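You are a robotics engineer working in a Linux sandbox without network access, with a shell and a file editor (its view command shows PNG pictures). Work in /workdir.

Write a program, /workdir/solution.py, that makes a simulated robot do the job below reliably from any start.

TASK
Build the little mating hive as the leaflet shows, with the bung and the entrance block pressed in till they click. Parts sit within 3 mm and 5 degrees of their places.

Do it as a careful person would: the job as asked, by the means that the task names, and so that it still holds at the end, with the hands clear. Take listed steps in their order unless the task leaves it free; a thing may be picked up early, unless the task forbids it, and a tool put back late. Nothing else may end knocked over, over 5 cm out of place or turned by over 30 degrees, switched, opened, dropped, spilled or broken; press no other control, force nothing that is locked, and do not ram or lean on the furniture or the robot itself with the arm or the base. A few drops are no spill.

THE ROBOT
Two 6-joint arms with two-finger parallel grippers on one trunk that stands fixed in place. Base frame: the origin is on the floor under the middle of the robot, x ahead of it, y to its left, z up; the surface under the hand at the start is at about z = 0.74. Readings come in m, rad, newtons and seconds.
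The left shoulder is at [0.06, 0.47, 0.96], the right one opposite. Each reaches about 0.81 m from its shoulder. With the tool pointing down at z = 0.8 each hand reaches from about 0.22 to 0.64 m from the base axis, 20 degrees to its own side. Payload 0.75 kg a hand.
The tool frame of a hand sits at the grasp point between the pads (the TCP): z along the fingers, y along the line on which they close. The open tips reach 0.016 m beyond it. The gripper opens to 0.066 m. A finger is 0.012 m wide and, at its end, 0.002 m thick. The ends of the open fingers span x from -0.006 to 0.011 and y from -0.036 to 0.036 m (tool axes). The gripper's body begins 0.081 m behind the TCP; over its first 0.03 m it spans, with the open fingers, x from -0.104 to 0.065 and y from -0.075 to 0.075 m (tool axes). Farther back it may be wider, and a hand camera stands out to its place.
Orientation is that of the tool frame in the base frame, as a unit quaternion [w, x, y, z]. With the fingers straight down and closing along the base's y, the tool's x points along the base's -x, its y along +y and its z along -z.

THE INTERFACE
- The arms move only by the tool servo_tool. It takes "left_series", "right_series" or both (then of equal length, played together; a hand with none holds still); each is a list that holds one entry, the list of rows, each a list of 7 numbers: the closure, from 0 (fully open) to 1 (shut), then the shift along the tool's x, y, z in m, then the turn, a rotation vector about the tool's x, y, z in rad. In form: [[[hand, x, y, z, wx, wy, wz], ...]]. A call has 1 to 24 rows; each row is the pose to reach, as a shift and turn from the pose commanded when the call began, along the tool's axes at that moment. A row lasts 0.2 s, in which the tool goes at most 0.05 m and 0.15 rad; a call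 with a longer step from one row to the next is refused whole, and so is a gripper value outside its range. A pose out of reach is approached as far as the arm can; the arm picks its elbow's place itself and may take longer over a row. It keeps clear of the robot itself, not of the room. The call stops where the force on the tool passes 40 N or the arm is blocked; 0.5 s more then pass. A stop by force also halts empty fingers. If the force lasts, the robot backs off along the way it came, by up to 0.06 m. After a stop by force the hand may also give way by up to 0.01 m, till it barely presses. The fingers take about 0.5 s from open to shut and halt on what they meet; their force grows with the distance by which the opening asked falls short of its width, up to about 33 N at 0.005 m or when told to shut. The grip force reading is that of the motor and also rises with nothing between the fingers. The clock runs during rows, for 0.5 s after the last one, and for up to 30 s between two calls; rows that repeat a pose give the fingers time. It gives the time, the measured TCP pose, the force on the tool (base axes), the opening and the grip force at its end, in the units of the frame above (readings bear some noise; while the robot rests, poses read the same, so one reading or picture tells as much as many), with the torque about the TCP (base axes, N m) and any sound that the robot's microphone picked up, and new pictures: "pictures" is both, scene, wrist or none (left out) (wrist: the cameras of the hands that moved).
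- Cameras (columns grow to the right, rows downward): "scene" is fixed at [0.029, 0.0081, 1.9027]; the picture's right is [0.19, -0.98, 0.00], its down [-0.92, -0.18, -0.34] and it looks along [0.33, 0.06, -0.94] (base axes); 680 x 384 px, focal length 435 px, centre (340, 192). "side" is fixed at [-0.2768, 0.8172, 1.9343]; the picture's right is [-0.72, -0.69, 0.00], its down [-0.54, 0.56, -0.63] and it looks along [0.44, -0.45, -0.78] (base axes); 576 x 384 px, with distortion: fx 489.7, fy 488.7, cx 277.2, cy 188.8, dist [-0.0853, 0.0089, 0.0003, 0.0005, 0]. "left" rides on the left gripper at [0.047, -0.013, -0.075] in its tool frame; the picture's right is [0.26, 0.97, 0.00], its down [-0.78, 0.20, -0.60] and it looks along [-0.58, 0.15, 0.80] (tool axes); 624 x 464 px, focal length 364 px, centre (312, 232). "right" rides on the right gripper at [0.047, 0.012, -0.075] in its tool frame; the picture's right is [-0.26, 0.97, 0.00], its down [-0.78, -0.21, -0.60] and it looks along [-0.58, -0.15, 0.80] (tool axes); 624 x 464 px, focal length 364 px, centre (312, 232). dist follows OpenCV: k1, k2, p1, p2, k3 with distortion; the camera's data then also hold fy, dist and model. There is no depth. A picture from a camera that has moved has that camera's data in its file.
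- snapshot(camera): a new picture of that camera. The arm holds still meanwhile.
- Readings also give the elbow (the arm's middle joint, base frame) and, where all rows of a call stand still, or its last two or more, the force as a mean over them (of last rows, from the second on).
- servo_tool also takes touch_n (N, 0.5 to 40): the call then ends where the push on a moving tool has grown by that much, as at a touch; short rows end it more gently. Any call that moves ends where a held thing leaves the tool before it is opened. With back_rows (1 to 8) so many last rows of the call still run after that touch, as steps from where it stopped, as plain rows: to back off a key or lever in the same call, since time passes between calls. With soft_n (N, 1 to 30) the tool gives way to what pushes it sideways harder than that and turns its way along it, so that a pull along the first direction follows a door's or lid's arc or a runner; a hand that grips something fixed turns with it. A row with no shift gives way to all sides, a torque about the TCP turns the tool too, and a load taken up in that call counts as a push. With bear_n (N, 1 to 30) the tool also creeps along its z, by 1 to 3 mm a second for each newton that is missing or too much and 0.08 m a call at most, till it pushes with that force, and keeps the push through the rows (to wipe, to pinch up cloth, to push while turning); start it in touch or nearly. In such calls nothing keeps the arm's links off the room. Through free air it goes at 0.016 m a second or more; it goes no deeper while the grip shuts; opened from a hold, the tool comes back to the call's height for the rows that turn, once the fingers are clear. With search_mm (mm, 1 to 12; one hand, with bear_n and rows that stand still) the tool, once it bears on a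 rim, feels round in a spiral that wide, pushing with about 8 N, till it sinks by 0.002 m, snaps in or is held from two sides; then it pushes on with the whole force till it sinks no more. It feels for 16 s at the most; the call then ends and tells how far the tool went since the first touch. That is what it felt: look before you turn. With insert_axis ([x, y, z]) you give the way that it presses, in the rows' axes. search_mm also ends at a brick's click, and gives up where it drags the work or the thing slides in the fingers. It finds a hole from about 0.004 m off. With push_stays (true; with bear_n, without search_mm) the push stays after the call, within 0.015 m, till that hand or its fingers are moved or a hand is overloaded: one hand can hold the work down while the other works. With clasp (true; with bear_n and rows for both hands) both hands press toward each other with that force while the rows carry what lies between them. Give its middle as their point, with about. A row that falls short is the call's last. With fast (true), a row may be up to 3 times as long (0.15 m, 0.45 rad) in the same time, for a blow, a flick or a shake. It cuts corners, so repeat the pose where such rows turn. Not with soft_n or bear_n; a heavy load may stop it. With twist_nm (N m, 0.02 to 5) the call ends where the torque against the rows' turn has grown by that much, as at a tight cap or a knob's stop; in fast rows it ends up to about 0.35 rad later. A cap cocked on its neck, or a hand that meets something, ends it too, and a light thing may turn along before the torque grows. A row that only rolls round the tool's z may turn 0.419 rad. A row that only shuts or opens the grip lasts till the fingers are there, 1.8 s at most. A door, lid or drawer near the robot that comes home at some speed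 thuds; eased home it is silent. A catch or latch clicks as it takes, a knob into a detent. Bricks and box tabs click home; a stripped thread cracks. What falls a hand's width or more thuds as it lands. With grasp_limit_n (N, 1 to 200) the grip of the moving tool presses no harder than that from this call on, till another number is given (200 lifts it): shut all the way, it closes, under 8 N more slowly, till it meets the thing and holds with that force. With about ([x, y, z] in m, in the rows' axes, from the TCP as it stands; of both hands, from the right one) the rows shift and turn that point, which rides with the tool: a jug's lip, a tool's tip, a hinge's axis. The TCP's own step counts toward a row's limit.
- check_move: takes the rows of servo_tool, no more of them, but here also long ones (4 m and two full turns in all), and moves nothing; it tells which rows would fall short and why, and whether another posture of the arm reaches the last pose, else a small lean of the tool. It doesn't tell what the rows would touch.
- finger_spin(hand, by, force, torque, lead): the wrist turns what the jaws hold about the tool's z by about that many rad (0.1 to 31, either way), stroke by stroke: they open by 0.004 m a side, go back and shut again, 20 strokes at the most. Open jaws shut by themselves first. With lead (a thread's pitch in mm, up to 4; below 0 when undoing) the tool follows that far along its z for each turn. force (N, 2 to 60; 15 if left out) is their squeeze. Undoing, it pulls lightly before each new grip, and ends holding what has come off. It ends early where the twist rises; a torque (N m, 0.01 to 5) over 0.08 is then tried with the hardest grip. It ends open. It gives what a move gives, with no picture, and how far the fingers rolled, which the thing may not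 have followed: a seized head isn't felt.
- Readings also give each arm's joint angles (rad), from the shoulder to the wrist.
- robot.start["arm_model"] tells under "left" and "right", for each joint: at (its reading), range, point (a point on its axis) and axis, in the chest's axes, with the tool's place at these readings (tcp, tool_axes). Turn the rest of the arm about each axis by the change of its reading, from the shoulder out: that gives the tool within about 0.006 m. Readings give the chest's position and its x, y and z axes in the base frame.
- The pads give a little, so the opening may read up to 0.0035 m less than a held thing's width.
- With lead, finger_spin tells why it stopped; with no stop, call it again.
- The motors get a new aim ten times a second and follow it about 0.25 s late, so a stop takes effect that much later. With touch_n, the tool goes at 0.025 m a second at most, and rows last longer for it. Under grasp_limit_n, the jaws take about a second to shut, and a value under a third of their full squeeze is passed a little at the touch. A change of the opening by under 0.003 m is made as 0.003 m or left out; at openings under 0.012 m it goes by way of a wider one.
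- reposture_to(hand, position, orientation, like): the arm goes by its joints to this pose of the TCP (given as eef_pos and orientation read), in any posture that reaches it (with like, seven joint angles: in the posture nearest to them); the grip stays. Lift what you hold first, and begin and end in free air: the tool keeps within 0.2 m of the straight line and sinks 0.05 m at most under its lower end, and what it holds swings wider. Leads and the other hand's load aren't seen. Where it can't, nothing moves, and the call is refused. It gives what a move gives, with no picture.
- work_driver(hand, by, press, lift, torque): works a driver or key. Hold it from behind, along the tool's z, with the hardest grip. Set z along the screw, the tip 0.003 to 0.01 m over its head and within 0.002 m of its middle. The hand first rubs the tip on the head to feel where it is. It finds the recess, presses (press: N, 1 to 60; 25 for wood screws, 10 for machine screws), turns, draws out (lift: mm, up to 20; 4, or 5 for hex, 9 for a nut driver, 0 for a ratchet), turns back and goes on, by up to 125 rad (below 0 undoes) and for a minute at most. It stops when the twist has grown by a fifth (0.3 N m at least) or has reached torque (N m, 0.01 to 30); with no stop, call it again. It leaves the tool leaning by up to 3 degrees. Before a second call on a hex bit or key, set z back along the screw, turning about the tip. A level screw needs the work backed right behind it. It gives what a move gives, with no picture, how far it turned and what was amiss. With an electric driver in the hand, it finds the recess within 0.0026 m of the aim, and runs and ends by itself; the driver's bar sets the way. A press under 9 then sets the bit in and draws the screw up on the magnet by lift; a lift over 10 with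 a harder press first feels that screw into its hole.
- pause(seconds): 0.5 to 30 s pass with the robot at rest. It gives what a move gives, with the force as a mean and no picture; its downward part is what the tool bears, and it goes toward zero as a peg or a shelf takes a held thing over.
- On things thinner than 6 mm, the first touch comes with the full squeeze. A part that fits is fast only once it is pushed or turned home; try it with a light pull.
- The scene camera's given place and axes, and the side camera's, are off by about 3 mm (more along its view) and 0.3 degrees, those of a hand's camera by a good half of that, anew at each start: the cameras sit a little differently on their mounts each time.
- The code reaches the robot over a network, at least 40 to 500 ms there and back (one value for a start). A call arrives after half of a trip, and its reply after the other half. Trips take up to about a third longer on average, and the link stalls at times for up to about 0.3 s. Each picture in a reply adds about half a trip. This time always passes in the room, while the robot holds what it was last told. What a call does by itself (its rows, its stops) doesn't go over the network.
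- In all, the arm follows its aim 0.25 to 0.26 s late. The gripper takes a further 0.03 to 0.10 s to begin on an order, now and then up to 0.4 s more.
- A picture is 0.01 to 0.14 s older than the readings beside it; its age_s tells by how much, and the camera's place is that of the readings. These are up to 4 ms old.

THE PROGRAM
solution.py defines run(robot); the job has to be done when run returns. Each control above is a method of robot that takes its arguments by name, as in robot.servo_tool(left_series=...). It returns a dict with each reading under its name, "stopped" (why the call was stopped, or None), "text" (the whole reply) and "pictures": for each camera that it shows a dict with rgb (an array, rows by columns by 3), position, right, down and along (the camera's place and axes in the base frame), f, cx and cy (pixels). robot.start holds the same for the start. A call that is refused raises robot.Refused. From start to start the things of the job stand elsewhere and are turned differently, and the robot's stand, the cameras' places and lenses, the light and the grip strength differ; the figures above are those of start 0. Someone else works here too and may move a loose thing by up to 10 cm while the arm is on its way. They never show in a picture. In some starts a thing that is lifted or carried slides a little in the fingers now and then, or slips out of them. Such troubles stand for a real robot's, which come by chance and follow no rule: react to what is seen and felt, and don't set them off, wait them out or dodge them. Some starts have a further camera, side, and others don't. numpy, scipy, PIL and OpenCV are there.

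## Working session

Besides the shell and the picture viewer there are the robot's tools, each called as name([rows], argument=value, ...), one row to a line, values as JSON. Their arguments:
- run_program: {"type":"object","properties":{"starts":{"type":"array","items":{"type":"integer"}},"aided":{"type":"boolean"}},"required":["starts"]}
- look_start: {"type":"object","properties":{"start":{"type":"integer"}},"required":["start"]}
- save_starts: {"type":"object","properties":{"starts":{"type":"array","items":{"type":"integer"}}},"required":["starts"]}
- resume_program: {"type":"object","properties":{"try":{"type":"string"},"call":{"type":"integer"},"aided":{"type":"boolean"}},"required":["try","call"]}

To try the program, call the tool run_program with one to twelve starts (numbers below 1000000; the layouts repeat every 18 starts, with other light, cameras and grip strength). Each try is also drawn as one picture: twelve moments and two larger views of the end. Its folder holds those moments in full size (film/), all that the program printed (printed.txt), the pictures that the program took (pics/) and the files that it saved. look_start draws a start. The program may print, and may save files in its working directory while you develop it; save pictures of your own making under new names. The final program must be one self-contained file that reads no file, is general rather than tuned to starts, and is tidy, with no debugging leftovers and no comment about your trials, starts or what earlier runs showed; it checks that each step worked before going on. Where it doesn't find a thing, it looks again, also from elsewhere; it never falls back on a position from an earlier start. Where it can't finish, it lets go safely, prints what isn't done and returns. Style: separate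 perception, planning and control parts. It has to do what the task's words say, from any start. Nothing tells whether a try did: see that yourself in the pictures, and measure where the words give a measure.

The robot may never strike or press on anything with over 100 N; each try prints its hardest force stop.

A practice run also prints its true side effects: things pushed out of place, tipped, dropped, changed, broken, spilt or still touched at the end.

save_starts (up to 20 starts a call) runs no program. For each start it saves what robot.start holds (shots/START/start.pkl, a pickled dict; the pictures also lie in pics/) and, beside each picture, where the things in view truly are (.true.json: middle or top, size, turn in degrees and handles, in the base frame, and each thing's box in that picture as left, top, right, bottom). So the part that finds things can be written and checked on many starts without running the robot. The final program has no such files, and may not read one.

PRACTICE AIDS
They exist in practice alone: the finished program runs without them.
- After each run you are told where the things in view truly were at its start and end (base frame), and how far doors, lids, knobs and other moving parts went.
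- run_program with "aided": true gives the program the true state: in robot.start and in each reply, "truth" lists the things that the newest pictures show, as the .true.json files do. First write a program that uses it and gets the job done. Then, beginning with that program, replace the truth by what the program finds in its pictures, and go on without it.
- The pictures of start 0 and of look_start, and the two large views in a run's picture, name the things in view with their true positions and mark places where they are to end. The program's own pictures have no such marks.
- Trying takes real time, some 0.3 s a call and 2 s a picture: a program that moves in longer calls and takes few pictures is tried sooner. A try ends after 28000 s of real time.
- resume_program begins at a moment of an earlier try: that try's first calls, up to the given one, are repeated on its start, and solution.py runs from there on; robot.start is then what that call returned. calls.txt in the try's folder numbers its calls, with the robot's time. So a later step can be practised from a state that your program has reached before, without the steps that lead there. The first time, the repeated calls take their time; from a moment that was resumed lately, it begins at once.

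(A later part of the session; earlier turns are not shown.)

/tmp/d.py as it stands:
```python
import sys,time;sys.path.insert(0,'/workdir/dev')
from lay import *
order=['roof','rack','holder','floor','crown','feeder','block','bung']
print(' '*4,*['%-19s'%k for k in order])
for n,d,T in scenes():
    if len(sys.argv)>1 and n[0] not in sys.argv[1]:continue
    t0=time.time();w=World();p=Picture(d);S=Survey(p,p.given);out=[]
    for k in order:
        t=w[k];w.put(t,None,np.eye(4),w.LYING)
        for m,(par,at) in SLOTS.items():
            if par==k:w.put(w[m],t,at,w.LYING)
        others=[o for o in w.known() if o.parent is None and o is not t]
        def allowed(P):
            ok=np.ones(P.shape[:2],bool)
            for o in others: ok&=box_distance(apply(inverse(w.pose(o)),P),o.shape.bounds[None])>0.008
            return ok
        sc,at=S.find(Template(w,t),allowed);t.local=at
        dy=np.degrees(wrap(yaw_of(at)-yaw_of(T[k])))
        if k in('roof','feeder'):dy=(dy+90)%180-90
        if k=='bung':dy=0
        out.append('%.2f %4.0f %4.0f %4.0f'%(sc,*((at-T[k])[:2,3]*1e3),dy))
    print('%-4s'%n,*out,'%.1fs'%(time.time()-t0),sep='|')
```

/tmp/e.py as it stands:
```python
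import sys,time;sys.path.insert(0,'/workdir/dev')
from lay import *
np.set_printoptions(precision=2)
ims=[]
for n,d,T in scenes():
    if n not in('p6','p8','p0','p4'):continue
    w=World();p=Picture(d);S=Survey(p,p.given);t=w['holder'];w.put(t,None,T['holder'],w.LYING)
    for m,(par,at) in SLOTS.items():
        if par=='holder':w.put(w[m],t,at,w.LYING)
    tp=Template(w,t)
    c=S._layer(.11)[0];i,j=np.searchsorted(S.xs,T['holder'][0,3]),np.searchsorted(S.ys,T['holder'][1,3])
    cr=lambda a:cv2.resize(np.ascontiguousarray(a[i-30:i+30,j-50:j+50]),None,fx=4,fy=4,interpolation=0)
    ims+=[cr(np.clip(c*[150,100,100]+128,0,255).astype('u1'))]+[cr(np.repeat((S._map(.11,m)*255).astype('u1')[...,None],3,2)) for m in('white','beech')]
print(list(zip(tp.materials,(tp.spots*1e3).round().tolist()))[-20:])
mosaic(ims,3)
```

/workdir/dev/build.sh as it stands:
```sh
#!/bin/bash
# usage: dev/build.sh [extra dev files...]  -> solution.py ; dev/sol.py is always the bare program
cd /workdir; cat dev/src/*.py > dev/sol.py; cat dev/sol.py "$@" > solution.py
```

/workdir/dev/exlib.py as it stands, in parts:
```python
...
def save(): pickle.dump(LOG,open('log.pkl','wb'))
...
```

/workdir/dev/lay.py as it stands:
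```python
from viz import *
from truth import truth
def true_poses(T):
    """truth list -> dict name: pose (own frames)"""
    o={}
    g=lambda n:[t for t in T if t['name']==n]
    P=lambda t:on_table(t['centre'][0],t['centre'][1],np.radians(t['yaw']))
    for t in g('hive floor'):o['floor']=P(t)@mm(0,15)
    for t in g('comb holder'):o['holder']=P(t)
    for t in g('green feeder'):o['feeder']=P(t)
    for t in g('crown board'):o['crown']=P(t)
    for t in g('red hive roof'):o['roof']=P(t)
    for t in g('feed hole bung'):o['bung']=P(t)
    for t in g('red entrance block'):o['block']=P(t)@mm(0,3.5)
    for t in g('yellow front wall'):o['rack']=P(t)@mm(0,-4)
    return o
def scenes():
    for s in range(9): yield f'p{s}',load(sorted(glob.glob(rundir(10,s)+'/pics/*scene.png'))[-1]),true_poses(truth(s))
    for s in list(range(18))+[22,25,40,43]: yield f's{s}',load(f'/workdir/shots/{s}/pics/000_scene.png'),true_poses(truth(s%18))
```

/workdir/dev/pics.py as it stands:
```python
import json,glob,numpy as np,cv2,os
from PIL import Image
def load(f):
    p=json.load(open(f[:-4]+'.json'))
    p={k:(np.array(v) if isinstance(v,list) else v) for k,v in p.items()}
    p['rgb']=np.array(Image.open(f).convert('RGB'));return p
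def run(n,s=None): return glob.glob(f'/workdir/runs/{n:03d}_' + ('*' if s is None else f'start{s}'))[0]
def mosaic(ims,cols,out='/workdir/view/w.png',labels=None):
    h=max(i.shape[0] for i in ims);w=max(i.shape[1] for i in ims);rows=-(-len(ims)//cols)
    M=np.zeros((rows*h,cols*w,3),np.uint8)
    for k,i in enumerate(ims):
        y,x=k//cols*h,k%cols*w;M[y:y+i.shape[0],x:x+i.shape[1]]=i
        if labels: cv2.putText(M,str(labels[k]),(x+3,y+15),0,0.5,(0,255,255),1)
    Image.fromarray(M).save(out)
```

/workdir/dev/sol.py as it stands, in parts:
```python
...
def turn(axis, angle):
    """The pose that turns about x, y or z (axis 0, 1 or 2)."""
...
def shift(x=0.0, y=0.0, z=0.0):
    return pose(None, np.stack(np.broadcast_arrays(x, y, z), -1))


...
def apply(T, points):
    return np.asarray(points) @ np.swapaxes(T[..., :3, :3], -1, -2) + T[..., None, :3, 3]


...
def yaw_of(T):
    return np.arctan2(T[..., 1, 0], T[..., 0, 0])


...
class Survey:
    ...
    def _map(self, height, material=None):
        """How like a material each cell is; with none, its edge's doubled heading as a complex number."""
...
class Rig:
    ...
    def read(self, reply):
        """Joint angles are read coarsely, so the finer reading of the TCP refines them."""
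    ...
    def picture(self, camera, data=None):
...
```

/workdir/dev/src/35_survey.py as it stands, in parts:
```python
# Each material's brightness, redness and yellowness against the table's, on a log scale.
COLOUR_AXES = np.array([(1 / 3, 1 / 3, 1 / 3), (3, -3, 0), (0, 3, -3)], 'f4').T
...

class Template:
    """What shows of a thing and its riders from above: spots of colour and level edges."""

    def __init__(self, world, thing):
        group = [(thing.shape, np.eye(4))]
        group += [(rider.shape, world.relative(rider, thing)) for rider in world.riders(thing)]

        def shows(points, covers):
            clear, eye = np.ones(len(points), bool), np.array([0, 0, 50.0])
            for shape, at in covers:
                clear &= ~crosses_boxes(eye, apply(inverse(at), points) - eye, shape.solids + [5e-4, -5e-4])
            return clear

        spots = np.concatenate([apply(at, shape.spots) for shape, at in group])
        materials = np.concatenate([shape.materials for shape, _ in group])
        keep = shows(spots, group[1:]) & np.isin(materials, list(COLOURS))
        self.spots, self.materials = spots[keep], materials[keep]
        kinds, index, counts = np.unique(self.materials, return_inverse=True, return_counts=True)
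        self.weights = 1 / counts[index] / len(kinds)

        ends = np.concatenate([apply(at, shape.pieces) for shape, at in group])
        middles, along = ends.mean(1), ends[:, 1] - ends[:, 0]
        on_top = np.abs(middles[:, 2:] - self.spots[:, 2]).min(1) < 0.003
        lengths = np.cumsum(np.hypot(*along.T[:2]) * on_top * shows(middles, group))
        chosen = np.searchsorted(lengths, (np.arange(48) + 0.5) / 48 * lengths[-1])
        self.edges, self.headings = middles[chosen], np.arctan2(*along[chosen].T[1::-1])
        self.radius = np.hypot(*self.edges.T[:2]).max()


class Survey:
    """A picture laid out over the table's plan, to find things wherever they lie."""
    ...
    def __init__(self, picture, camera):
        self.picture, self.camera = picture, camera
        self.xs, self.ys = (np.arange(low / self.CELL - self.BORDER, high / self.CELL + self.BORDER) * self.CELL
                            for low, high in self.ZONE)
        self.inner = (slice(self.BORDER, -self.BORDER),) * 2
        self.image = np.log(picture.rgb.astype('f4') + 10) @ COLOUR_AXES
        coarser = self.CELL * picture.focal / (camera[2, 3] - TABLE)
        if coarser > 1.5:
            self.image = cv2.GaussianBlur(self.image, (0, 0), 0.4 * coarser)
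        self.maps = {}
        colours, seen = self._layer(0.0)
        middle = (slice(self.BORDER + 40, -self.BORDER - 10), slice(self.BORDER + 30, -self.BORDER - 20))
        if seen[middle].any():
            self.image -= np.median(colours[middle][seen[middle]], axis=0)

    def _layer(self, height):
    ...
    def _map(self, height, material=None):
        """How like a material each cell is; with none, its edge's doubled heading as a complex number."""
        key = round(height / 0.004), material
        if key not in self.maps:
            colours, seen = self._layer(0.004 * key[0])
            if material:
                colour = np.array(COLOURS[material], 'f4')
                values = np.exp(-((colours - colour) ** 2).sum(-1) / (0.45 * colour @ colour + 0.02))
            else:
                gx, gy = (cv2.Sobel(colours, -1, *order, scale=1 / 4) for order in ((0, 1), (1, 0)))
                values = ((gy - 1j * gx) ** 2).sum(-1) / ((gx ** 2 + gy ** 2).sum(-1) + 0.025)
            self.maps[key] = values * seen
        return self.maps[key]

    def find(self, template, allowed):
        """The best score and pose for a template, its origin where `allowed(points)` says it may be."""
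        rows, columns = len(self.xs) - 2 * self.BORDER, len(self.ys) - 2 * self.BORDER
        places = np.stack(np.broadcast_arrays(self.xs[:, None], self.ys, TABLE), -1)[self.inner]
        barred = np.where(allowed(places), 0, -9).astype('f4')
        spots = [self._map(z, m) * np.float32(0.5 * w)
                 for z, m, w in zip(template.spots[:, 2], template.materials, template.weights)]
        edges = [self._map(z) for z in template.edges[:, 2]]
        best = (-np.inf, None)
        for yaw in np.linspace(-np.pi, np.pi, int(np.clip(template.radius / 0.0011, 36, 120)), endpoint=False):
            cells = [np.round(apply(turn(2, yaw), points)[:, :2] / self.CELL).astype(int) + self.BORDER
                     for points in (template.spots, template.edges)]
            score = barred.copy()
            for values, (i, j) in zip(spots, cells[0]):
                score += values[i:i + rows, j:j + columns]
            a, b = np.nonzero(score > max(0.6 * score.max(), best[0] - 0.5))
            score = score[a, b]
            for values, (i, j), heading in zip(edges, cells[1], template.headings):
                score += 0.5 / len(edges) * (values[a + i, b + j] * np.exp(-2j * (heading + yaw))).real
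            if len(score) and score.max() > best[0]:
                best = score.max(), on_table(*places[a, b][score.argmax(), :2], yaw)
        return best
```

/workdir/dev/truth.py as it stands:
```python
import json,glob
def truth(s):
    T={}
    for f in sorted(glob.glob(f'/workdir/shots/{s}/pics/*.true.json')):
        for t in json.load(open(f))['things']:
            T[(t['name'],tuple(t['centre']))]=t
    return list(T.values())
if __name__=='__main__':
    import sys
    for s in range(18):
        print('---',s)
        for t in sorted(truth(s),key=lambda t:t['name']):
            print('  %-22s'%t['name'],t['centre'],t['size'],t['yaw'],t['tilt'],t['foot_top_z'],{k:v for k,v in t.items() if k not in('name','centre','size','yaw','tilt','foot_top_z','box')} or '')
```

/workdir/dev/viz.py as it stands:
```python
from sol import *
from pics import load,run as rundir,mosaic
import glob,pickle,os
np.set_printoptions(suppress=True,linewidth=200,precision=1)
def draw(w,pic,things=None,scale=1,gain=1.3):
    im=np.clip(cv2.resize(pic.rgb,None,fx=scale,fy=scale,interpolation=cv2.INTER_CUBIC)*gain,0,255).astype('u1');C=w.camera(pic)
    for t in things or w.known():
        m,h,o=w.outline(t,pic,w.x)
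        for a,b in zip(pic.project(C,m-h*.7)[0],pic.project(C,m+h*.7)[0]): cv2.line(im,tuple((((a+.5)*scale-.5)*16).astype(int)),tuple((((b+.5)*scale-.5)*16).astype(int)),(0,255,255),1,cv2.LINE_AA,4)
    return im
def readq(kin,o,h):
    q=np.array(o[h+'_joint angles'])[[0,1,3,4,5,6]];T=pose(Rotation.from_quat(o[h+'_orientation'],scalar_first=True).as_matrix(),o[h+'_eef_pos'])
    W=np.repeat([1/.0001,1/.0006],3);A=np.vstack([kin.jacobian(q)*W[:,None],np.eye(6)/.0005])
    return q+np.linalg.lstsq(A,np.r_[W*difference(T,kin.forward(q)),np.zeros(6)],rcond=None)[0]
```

View /workdir/view/w.png

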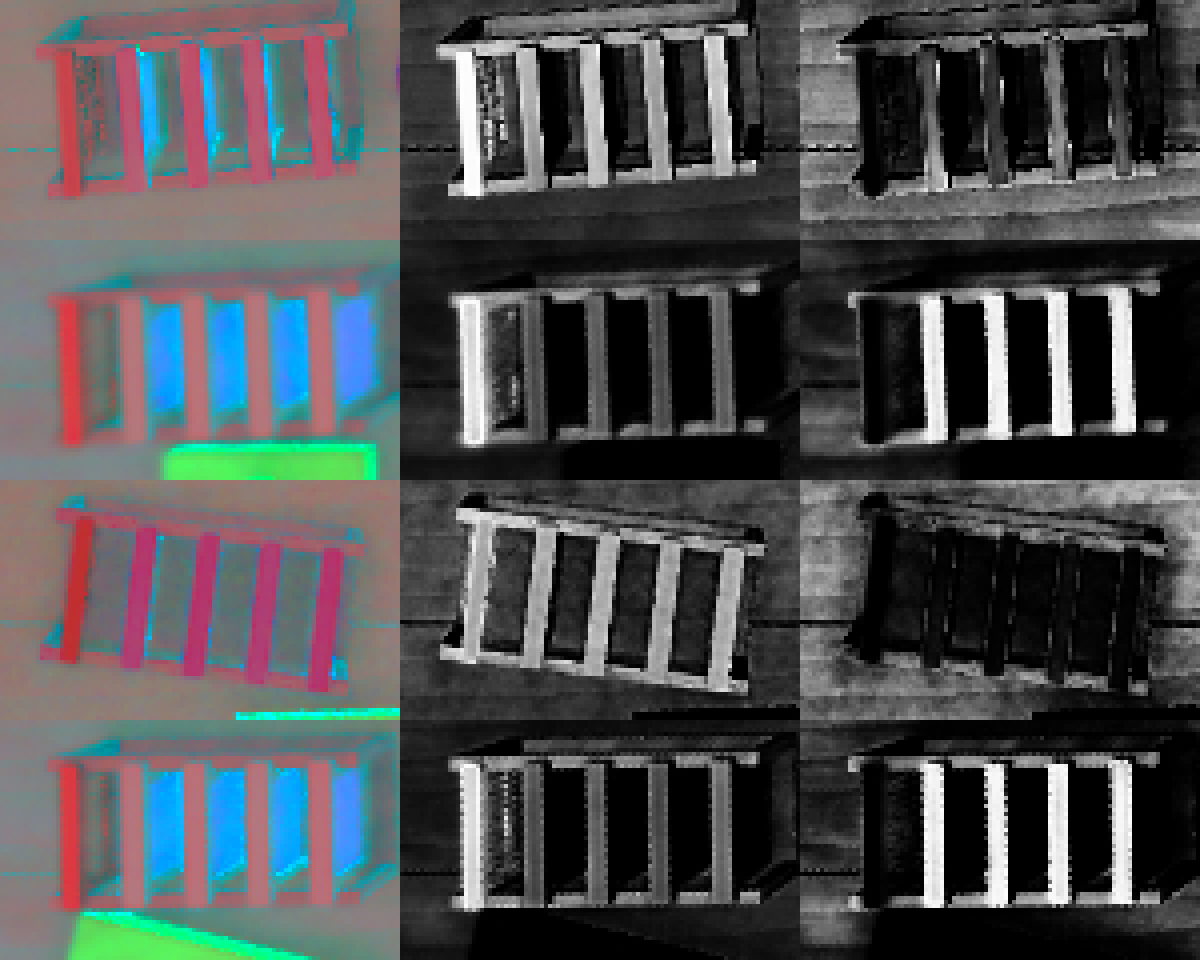

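```bash
cd /workdir/dev && python - <<'E'
import numpy as np
A=np.array([(1 / 3, 1 / 3, 1 / 3), (3, -3, 0), (0, 3, -3)]).T
C={'pine': (0.17, -0.08, 0.1), 'beech': (0.38, -0.13, -0.06), 'yellow': (0.15, -0.25, 1.3),'red': (-0.22, 1.15, -0.4), 'green': (-0.7, -2.0, 0.7), 'blue': (0.1, -1.1, -0.85),
           'white': (0.55, -0.58, -0.52), 'brown': (-0.35, 0.12, -0.42), 'shade': (-0.25, 0, -0.12),'grey': (0.15, -0.2, -0.2)}
for k,v in C.items():print(k,np.exp(np.array(v)@np.linalg.inv(A)).round(2))
E
cat >> /tmp/e.py <<'E'
print(np.unique(tp.materials,return_counts=True))
for fl in (0,np.pi):
    at=T0=[T for n,d,T in scenes() if n=='p8'][0]['holder']@turn(2,fl)
    at=shift(-.006,-.003)@at
    g=lambda P:np.round((apply(at,P)[:,:2]-[S.xs[0],S.ys[0]])/S.CELL).astype(int)
    v=np.array([S._map(z,m)[i,j] for (i,j),z,m in zip(g(tp.spots),tp.spots[:,2],tp.materials)])
    e=np.array([(S._map(z)[i,j]*np.exp(-2j*(h+yaw_of(at)))).real for (i,j),z,h in zip(g(tp.edges),tp.edges[:,2],tp.headings)])
    print({m:v[tp.materials==m].mean() for m in set(tp.materials)},e.mean())
E
python /tmp/e.py | tail -3
```

```text
pine [1.18 1.21 1.17]
beech [1.41 1.47 1.5 ]
yellow [1.27 1.38 0.89]
red [0.99 0.68 0.77]
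green [0.34 0.67 0.53]
blue [0.79 1.14 1.51]
white [1.44 1.74 2.08]
brown [0.69 0.66 0.76]
shade [0.77 0.77 0.8 ]
grey [1.09 1.16 1.24]
(array(['beech', 'grey', 'white'], dtype='<U5'), array([24, 14,  3]))
{np.str_('grey'): np.float32(0.5346108), np.str_('beech'): np.float32(0.9279334), np.str_('white'): np.float32(0.8432643)} 0.4765300130099444
{np.str_('grey'): np.float32(0.5346108), np.str_('beech'): np.float32(0.70940465), np.str_('white'): np.float32(0.40556166)} 0.5467602801624906
```

```bash
cd /workdir/dev && python - <<'E'
p='src/35_survey.py';s=open(p).read()
a=s.index("# Each material");b=s.index("class Template")
s='''# Each material's red, green and blue as a multiple of the table's.
COLOURS = {'pine': (1.18, 1.21, 1.17), 'beech': (1.41, 1.47, 1.5), 'yellow': (1.27, 1.38, 0.89),
           'red': (0.99, 0.68, 0.77), 'green': (0.34, 0.67, 0.53), 'blue': (0.79, 1.14, 1.51),
           'white': (1.44, 1.74, 2.08), 'brown': (0.69, 0.66, 0.76), 'shade': (0.77, 0.77, 0.8),
           'grey': (1.09, 1.16, 1.24)}


def tones(rgb):
    """Brightness, redness and yellowness on a log scale."""
    axes = np.array([(1 / 3, 1 / 3, 1 / 3), (3, -3, 0), (0, 3, -3)], 'f4')
    return np.log(np.minimum(rgb, 255, dtype='f4') + 10) @ axes.T


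'''+s[b:]
s=s.replace("self.image = np.log(picture.rgb.astype('f4') + 10) @ COLOUR_AXES","self.image = picture.rgb.astype('f4')")
s=s.replace('''        if seen[middle].any():
            self.image -= np.median(colours[middle][seen[middle]], axis=0)
''','''        self.table = np.median(colours[middle][seen[middle]] if seen[middle].any() else colours[0], axis=0)
''')
s=s.replace('''            if material:
                colour = np.array(COLOURS[material], 'f4')
                values = np.exp(-((colours - colour) ** 2).sum(-1) / (0.45 * colour @ colour + 0.02))
''','''            colours = tones(colours)
            if material:
                colour = tones((self.table + 10) * COLOURS[material] - 10)
                spread = 0.3 * ((colour - tones(self.table)) ** 2).sum() + 0.02
                values = np.exp(-((colours - colour) ** 2).sum(-1) / spread)
''')
s=s.replace("(np.arange(48) + 0.5) / 48","(np.arange(96) + 0.5) / 96").replace("int(np.clip(template.radius / 0.0011, 36, 120))","int(max(1200 * template.radius, 48))")
open(p,'w').write(s)
E
./build.sh; python /tmp/d.py ps | grep -E '^(p|s(2|4|5|7|8|9|13|14|22|25|43) )'
```

```text
p0  |0.82   -2    1    1|0.53   -4   -3   -0|0.61   -2   -3   -0|0.54   -1   -1    1|0.52   -5   -2    1|0.68   -6   -0   -1|0.61   -3    0    2|0.89   -6   -4    0|3.7s
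p1  |0.76    0   -0   -1|0.55    6    3   -1|0.60    4    2    0|0.61    4    1   -0|0.59    8    2   -1|0.67    3    3   -3|0.78    8    2    1|0.73    3    2    0|4.0s
p2  |0.82    2   -9   -1|0.58    2   -9    0|0.62    1   -7    0|0.57    4   -8    1|0.57    6   -6    1|0.63    2   -6    3|0.65    6   -6    0|0.87    3   -8    0|4.1s
p3  |0.84   -7   -4   -1|0.55   -7   -8   -1|0.68   -6   -6    0|0.53   -6   -9    1|0.56   -7   -8    0|0.67   -6   -8    3|0.68   -5   -8    3|0.90   -8   -9    0|3.7s
p4  |0.83    4    1    0|0.55    1   -0    1|0.65    7   -3   -1|0.57    5   -1    1|0.57    1   -2   -1|0.67    3   -1   -1|0.60    2   -0   -4|0.85    0    0    0|4.1s
p5  |0.81    2    2   -0|0.55   -2    2    0|0.56    4    0   -1|0.53    4   -0   -0|0.54    2   -2    1|0.61    0   -0    1|0.64    3   -3   -2|0.61    0    2    0|4.9s
p6  |0.84    7   -0    0|0.54    5   -7    1|0.69    5    3   -1|0.51    5    2    0|0.53    6    4    1|0.65    5    4    0|0.62    7    6   -3|0.87    3    1    0|3.6s
p7  |0.83   -3    6    0|0.55   -5    6   -0|0.68    0    3   -1|0.57   -2    4    0|0.50   -3    6   -0|0.69   -3    4    3|0.77   -5    4   -2|0.52   -8    6    0|4.1s
p8  |0.83   -5   -1   -1|0.54   -6   -1   -0|0.66   -3   -3    0|0.62   -4   -3   -0|0.58   -6   -1    1|0.58   -6   -4    0|0.68   -3   -3    0|0.88   -5   -1    0|3.8s
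s2  |0.74    2   -9   -1|0.58    2   -9    0|0.61    4   -7    0|0.38    4   -8 -180|0.55    6   -9   -2|0.64    2   -6    3|0.67    6   -6    0|0.85    3   -8    0|4.8s
s4  |0.83    4    1    0|0.55    1   -0    1|0.64    7   -0   -1|0.57    5   -1    1|0.59    1   -2   -1|0.68    3   -1   -1|0.60    5   -0    3|0.85   -3    0    0|4.7s
s5  |0.80    2    2   -0|0.56    1   -1    2|0.60    4    0   -1|0.54    4   -0   -0|0.45    2    7    1|0.63    0   -0    1|0.64    6   -3   -2|0.62    0    2    0|4.5s
s7  |0.73   -6   12    0|0.55   -5    6   -0|0.65    0    3   -1|0.59   -2    4    0|0.45   -9    6   -3|0.69   -3    4    3|0.74   -5    4   -2|0.54   -5    6    0|3.9s
s8  |0.74   -5   -1   -1|0.54   -6   -1   -0|0.68   -3   -3    0|0.62   -4   -3   -0|0.59   -6   -1    1|0.59   -3   -4    0|0.70   -3   -3    0|0.88   -8   -4    0|4.3s
s9  |0.81   -2   -1   -1|0.58   -0   -9    1|0.49   -4   -5   -1|0.47   -2   -8   -0|0.48   -3   -7    1|0.36   -7   49    2|0.62   -1   -3    2|0.70    0   -9    0|4.6s
s13 |0.77    1    5    1|0.57    6    5   -0|0.47    4    2   -0|0.48    3    1   -0|0.55    6    4    0|0.69    4    2    1|0.75    8    2   -2|0.58    7    5    0|4.7s
s14 |0.80   -1   -3   -1|0.60   -5  -13    1|0.58   -3   -4   -1|0.49   -1    0   -1|0.53   -3   -3   -2|0.24  -10   -5    9|0.66   -0   -4    7|0.77   -3   -3    0|4.3s
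s22 |0.83    7    4    0|0.58    1   -0   -1|0.61   10   -3    2|0.59    5   -1    1|0.53    4   -2    2|0.60    6   -4   -1|0.62    5   -0   -4|0.83    3   -3    0|5.1s
s25 |0.63   -3    3    0|0.55   -5    0   -0|0.53   -3    3   -1|0.58   -2    4    0|0.61    0    3   -0|0.61   -3    4   -0|0.72   -2    4   -2|0.49   -5   -0    0|5.1s
s43 |0.82    3   -3   -2|0.56    1   -6   -0|0.60    3    0   -1|0.57    4   -2    0|0.53    6    0   -0|0.60    3   -2    3|0.70    4   -2    5|0.63    7   -0    0|4.2s
```

```bash
cd /workdir
cd dev; cat top.py | head -30; python top.py
```

```text
import sys; sys.path.insert(0,'dev')
from pics import *
from core import *
from truth import truth
ims=[];S=0.42
for s in range(18):
    v=View(load(f'shots/{s}/pics/000_scene.png'))
    xs=np.arange(1000,100,-1/S);ys=np.arange(800,-650,-1/S)
    P=np.zeros((len(xs),len(ys),3));P[...,0]=xs[:,None];P[...,1]=ys[None];P[...,2]=740
    u=v.proj(P/1000).astype('f4');im=cv2.remap(v.rgb,u[...,0],u[...,1],cv2.INTER_LINEAR)
    px=lambda p:(int((800-p[1]*1000)*S),int((1000-p[0]*1000)*S))
    for t in truth(s):
        a=np.radians(t['yaw']);w,d=t['size'][0]/2,t['size'][1 if not t['tilt'] else 2]/2
        C=[np.array(t['centre'])+Rz(a)@[i*w,j*d,0] for i,j in((1,1),(1,-1),(-1,-1),(-1,1))]
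        cv2.polylines(im,[np.array([px(c) for c in C])],True,(0,255,255),1)
    cv2.circle(im,px((0.06,0.47)),int(480*S),(0,255,0),1)
    for x in(0.2,0.3,0.4,0.5): cv2.line(im,px((x,-0.6)),px((x,-0.65)),(255,255,0))
    ims.append(im)
mosaic(ims[:9],3,labels=list(range(9)));mosaic(ims[9:],3,out='view/w2.png',labels=list(range(9,18)))Traceback (most recent call last):
  File "/workdir/dev/top.py", line 7, in <module>
    v=View(load(f'shots/{s}/pics/000_scene.png'))
           ~~~~^^^^^^^^^^^^^^^^^^^^^^^^^^^^^^^^^
  File "/workdir/dev/pics.py", line 4, in load
    p=json.load(open(f[:-4]+'.json'))
                ~~~~^^^^^^^^^^^^^^^^
FileNotFoundError: [Errno 2] No such file or directory: 'shots/0/pics/000_scene.json'
```

View /workdir/view/w.png

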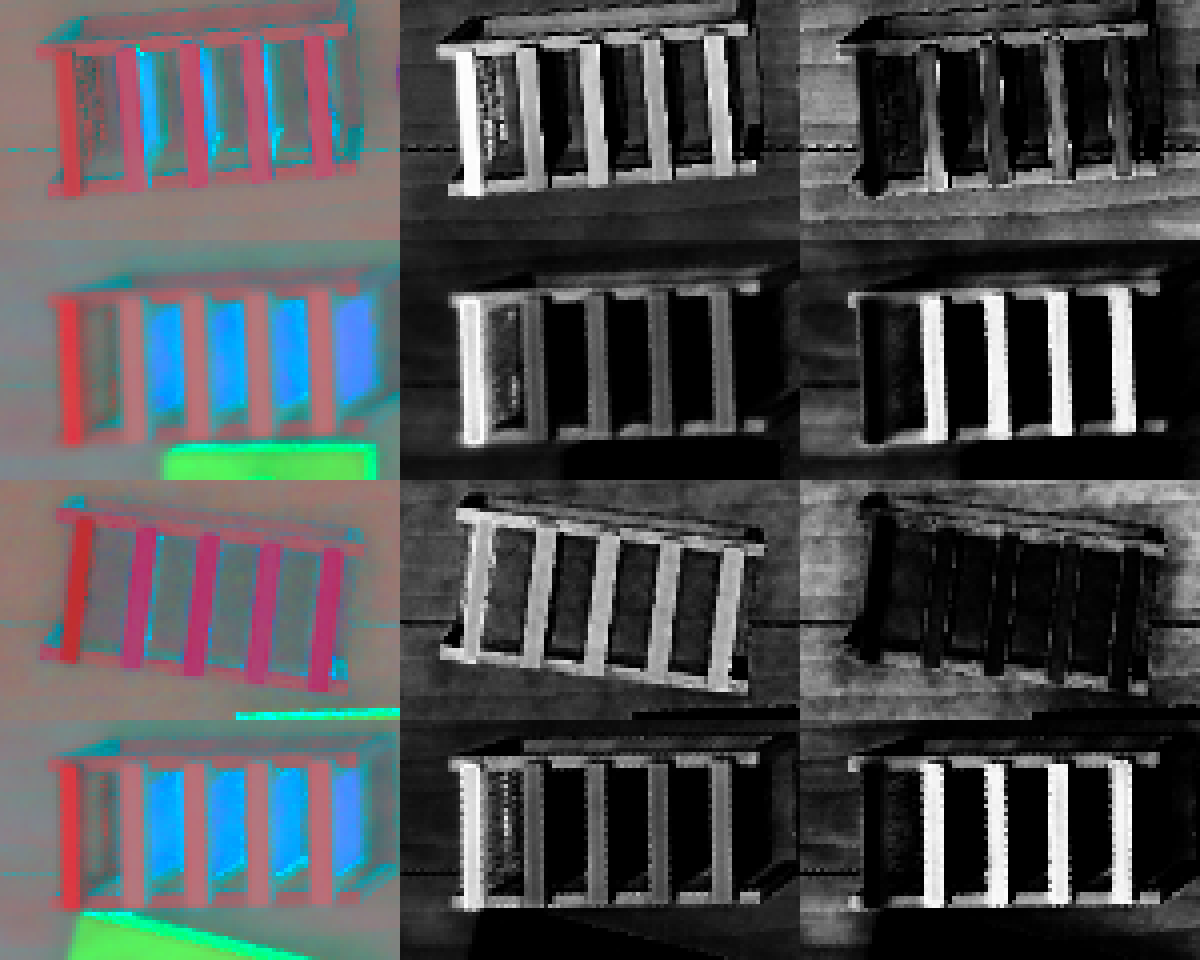

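```bash
cd /workdir && python dev/top.py && python -c "
from PIL import Image
a,b=Image.open('view/w.png'),Image.open('view/w2.png');m=Image.new('RGB',(a.width,a.height*2));m.paste(a,(0,0));m.paste(b,(0,a.height));m.resize((int(m.width*.8),int(m.height*.8)),Image.LANCZOS).save('view/w.png')"
```

```text
(no output)
```

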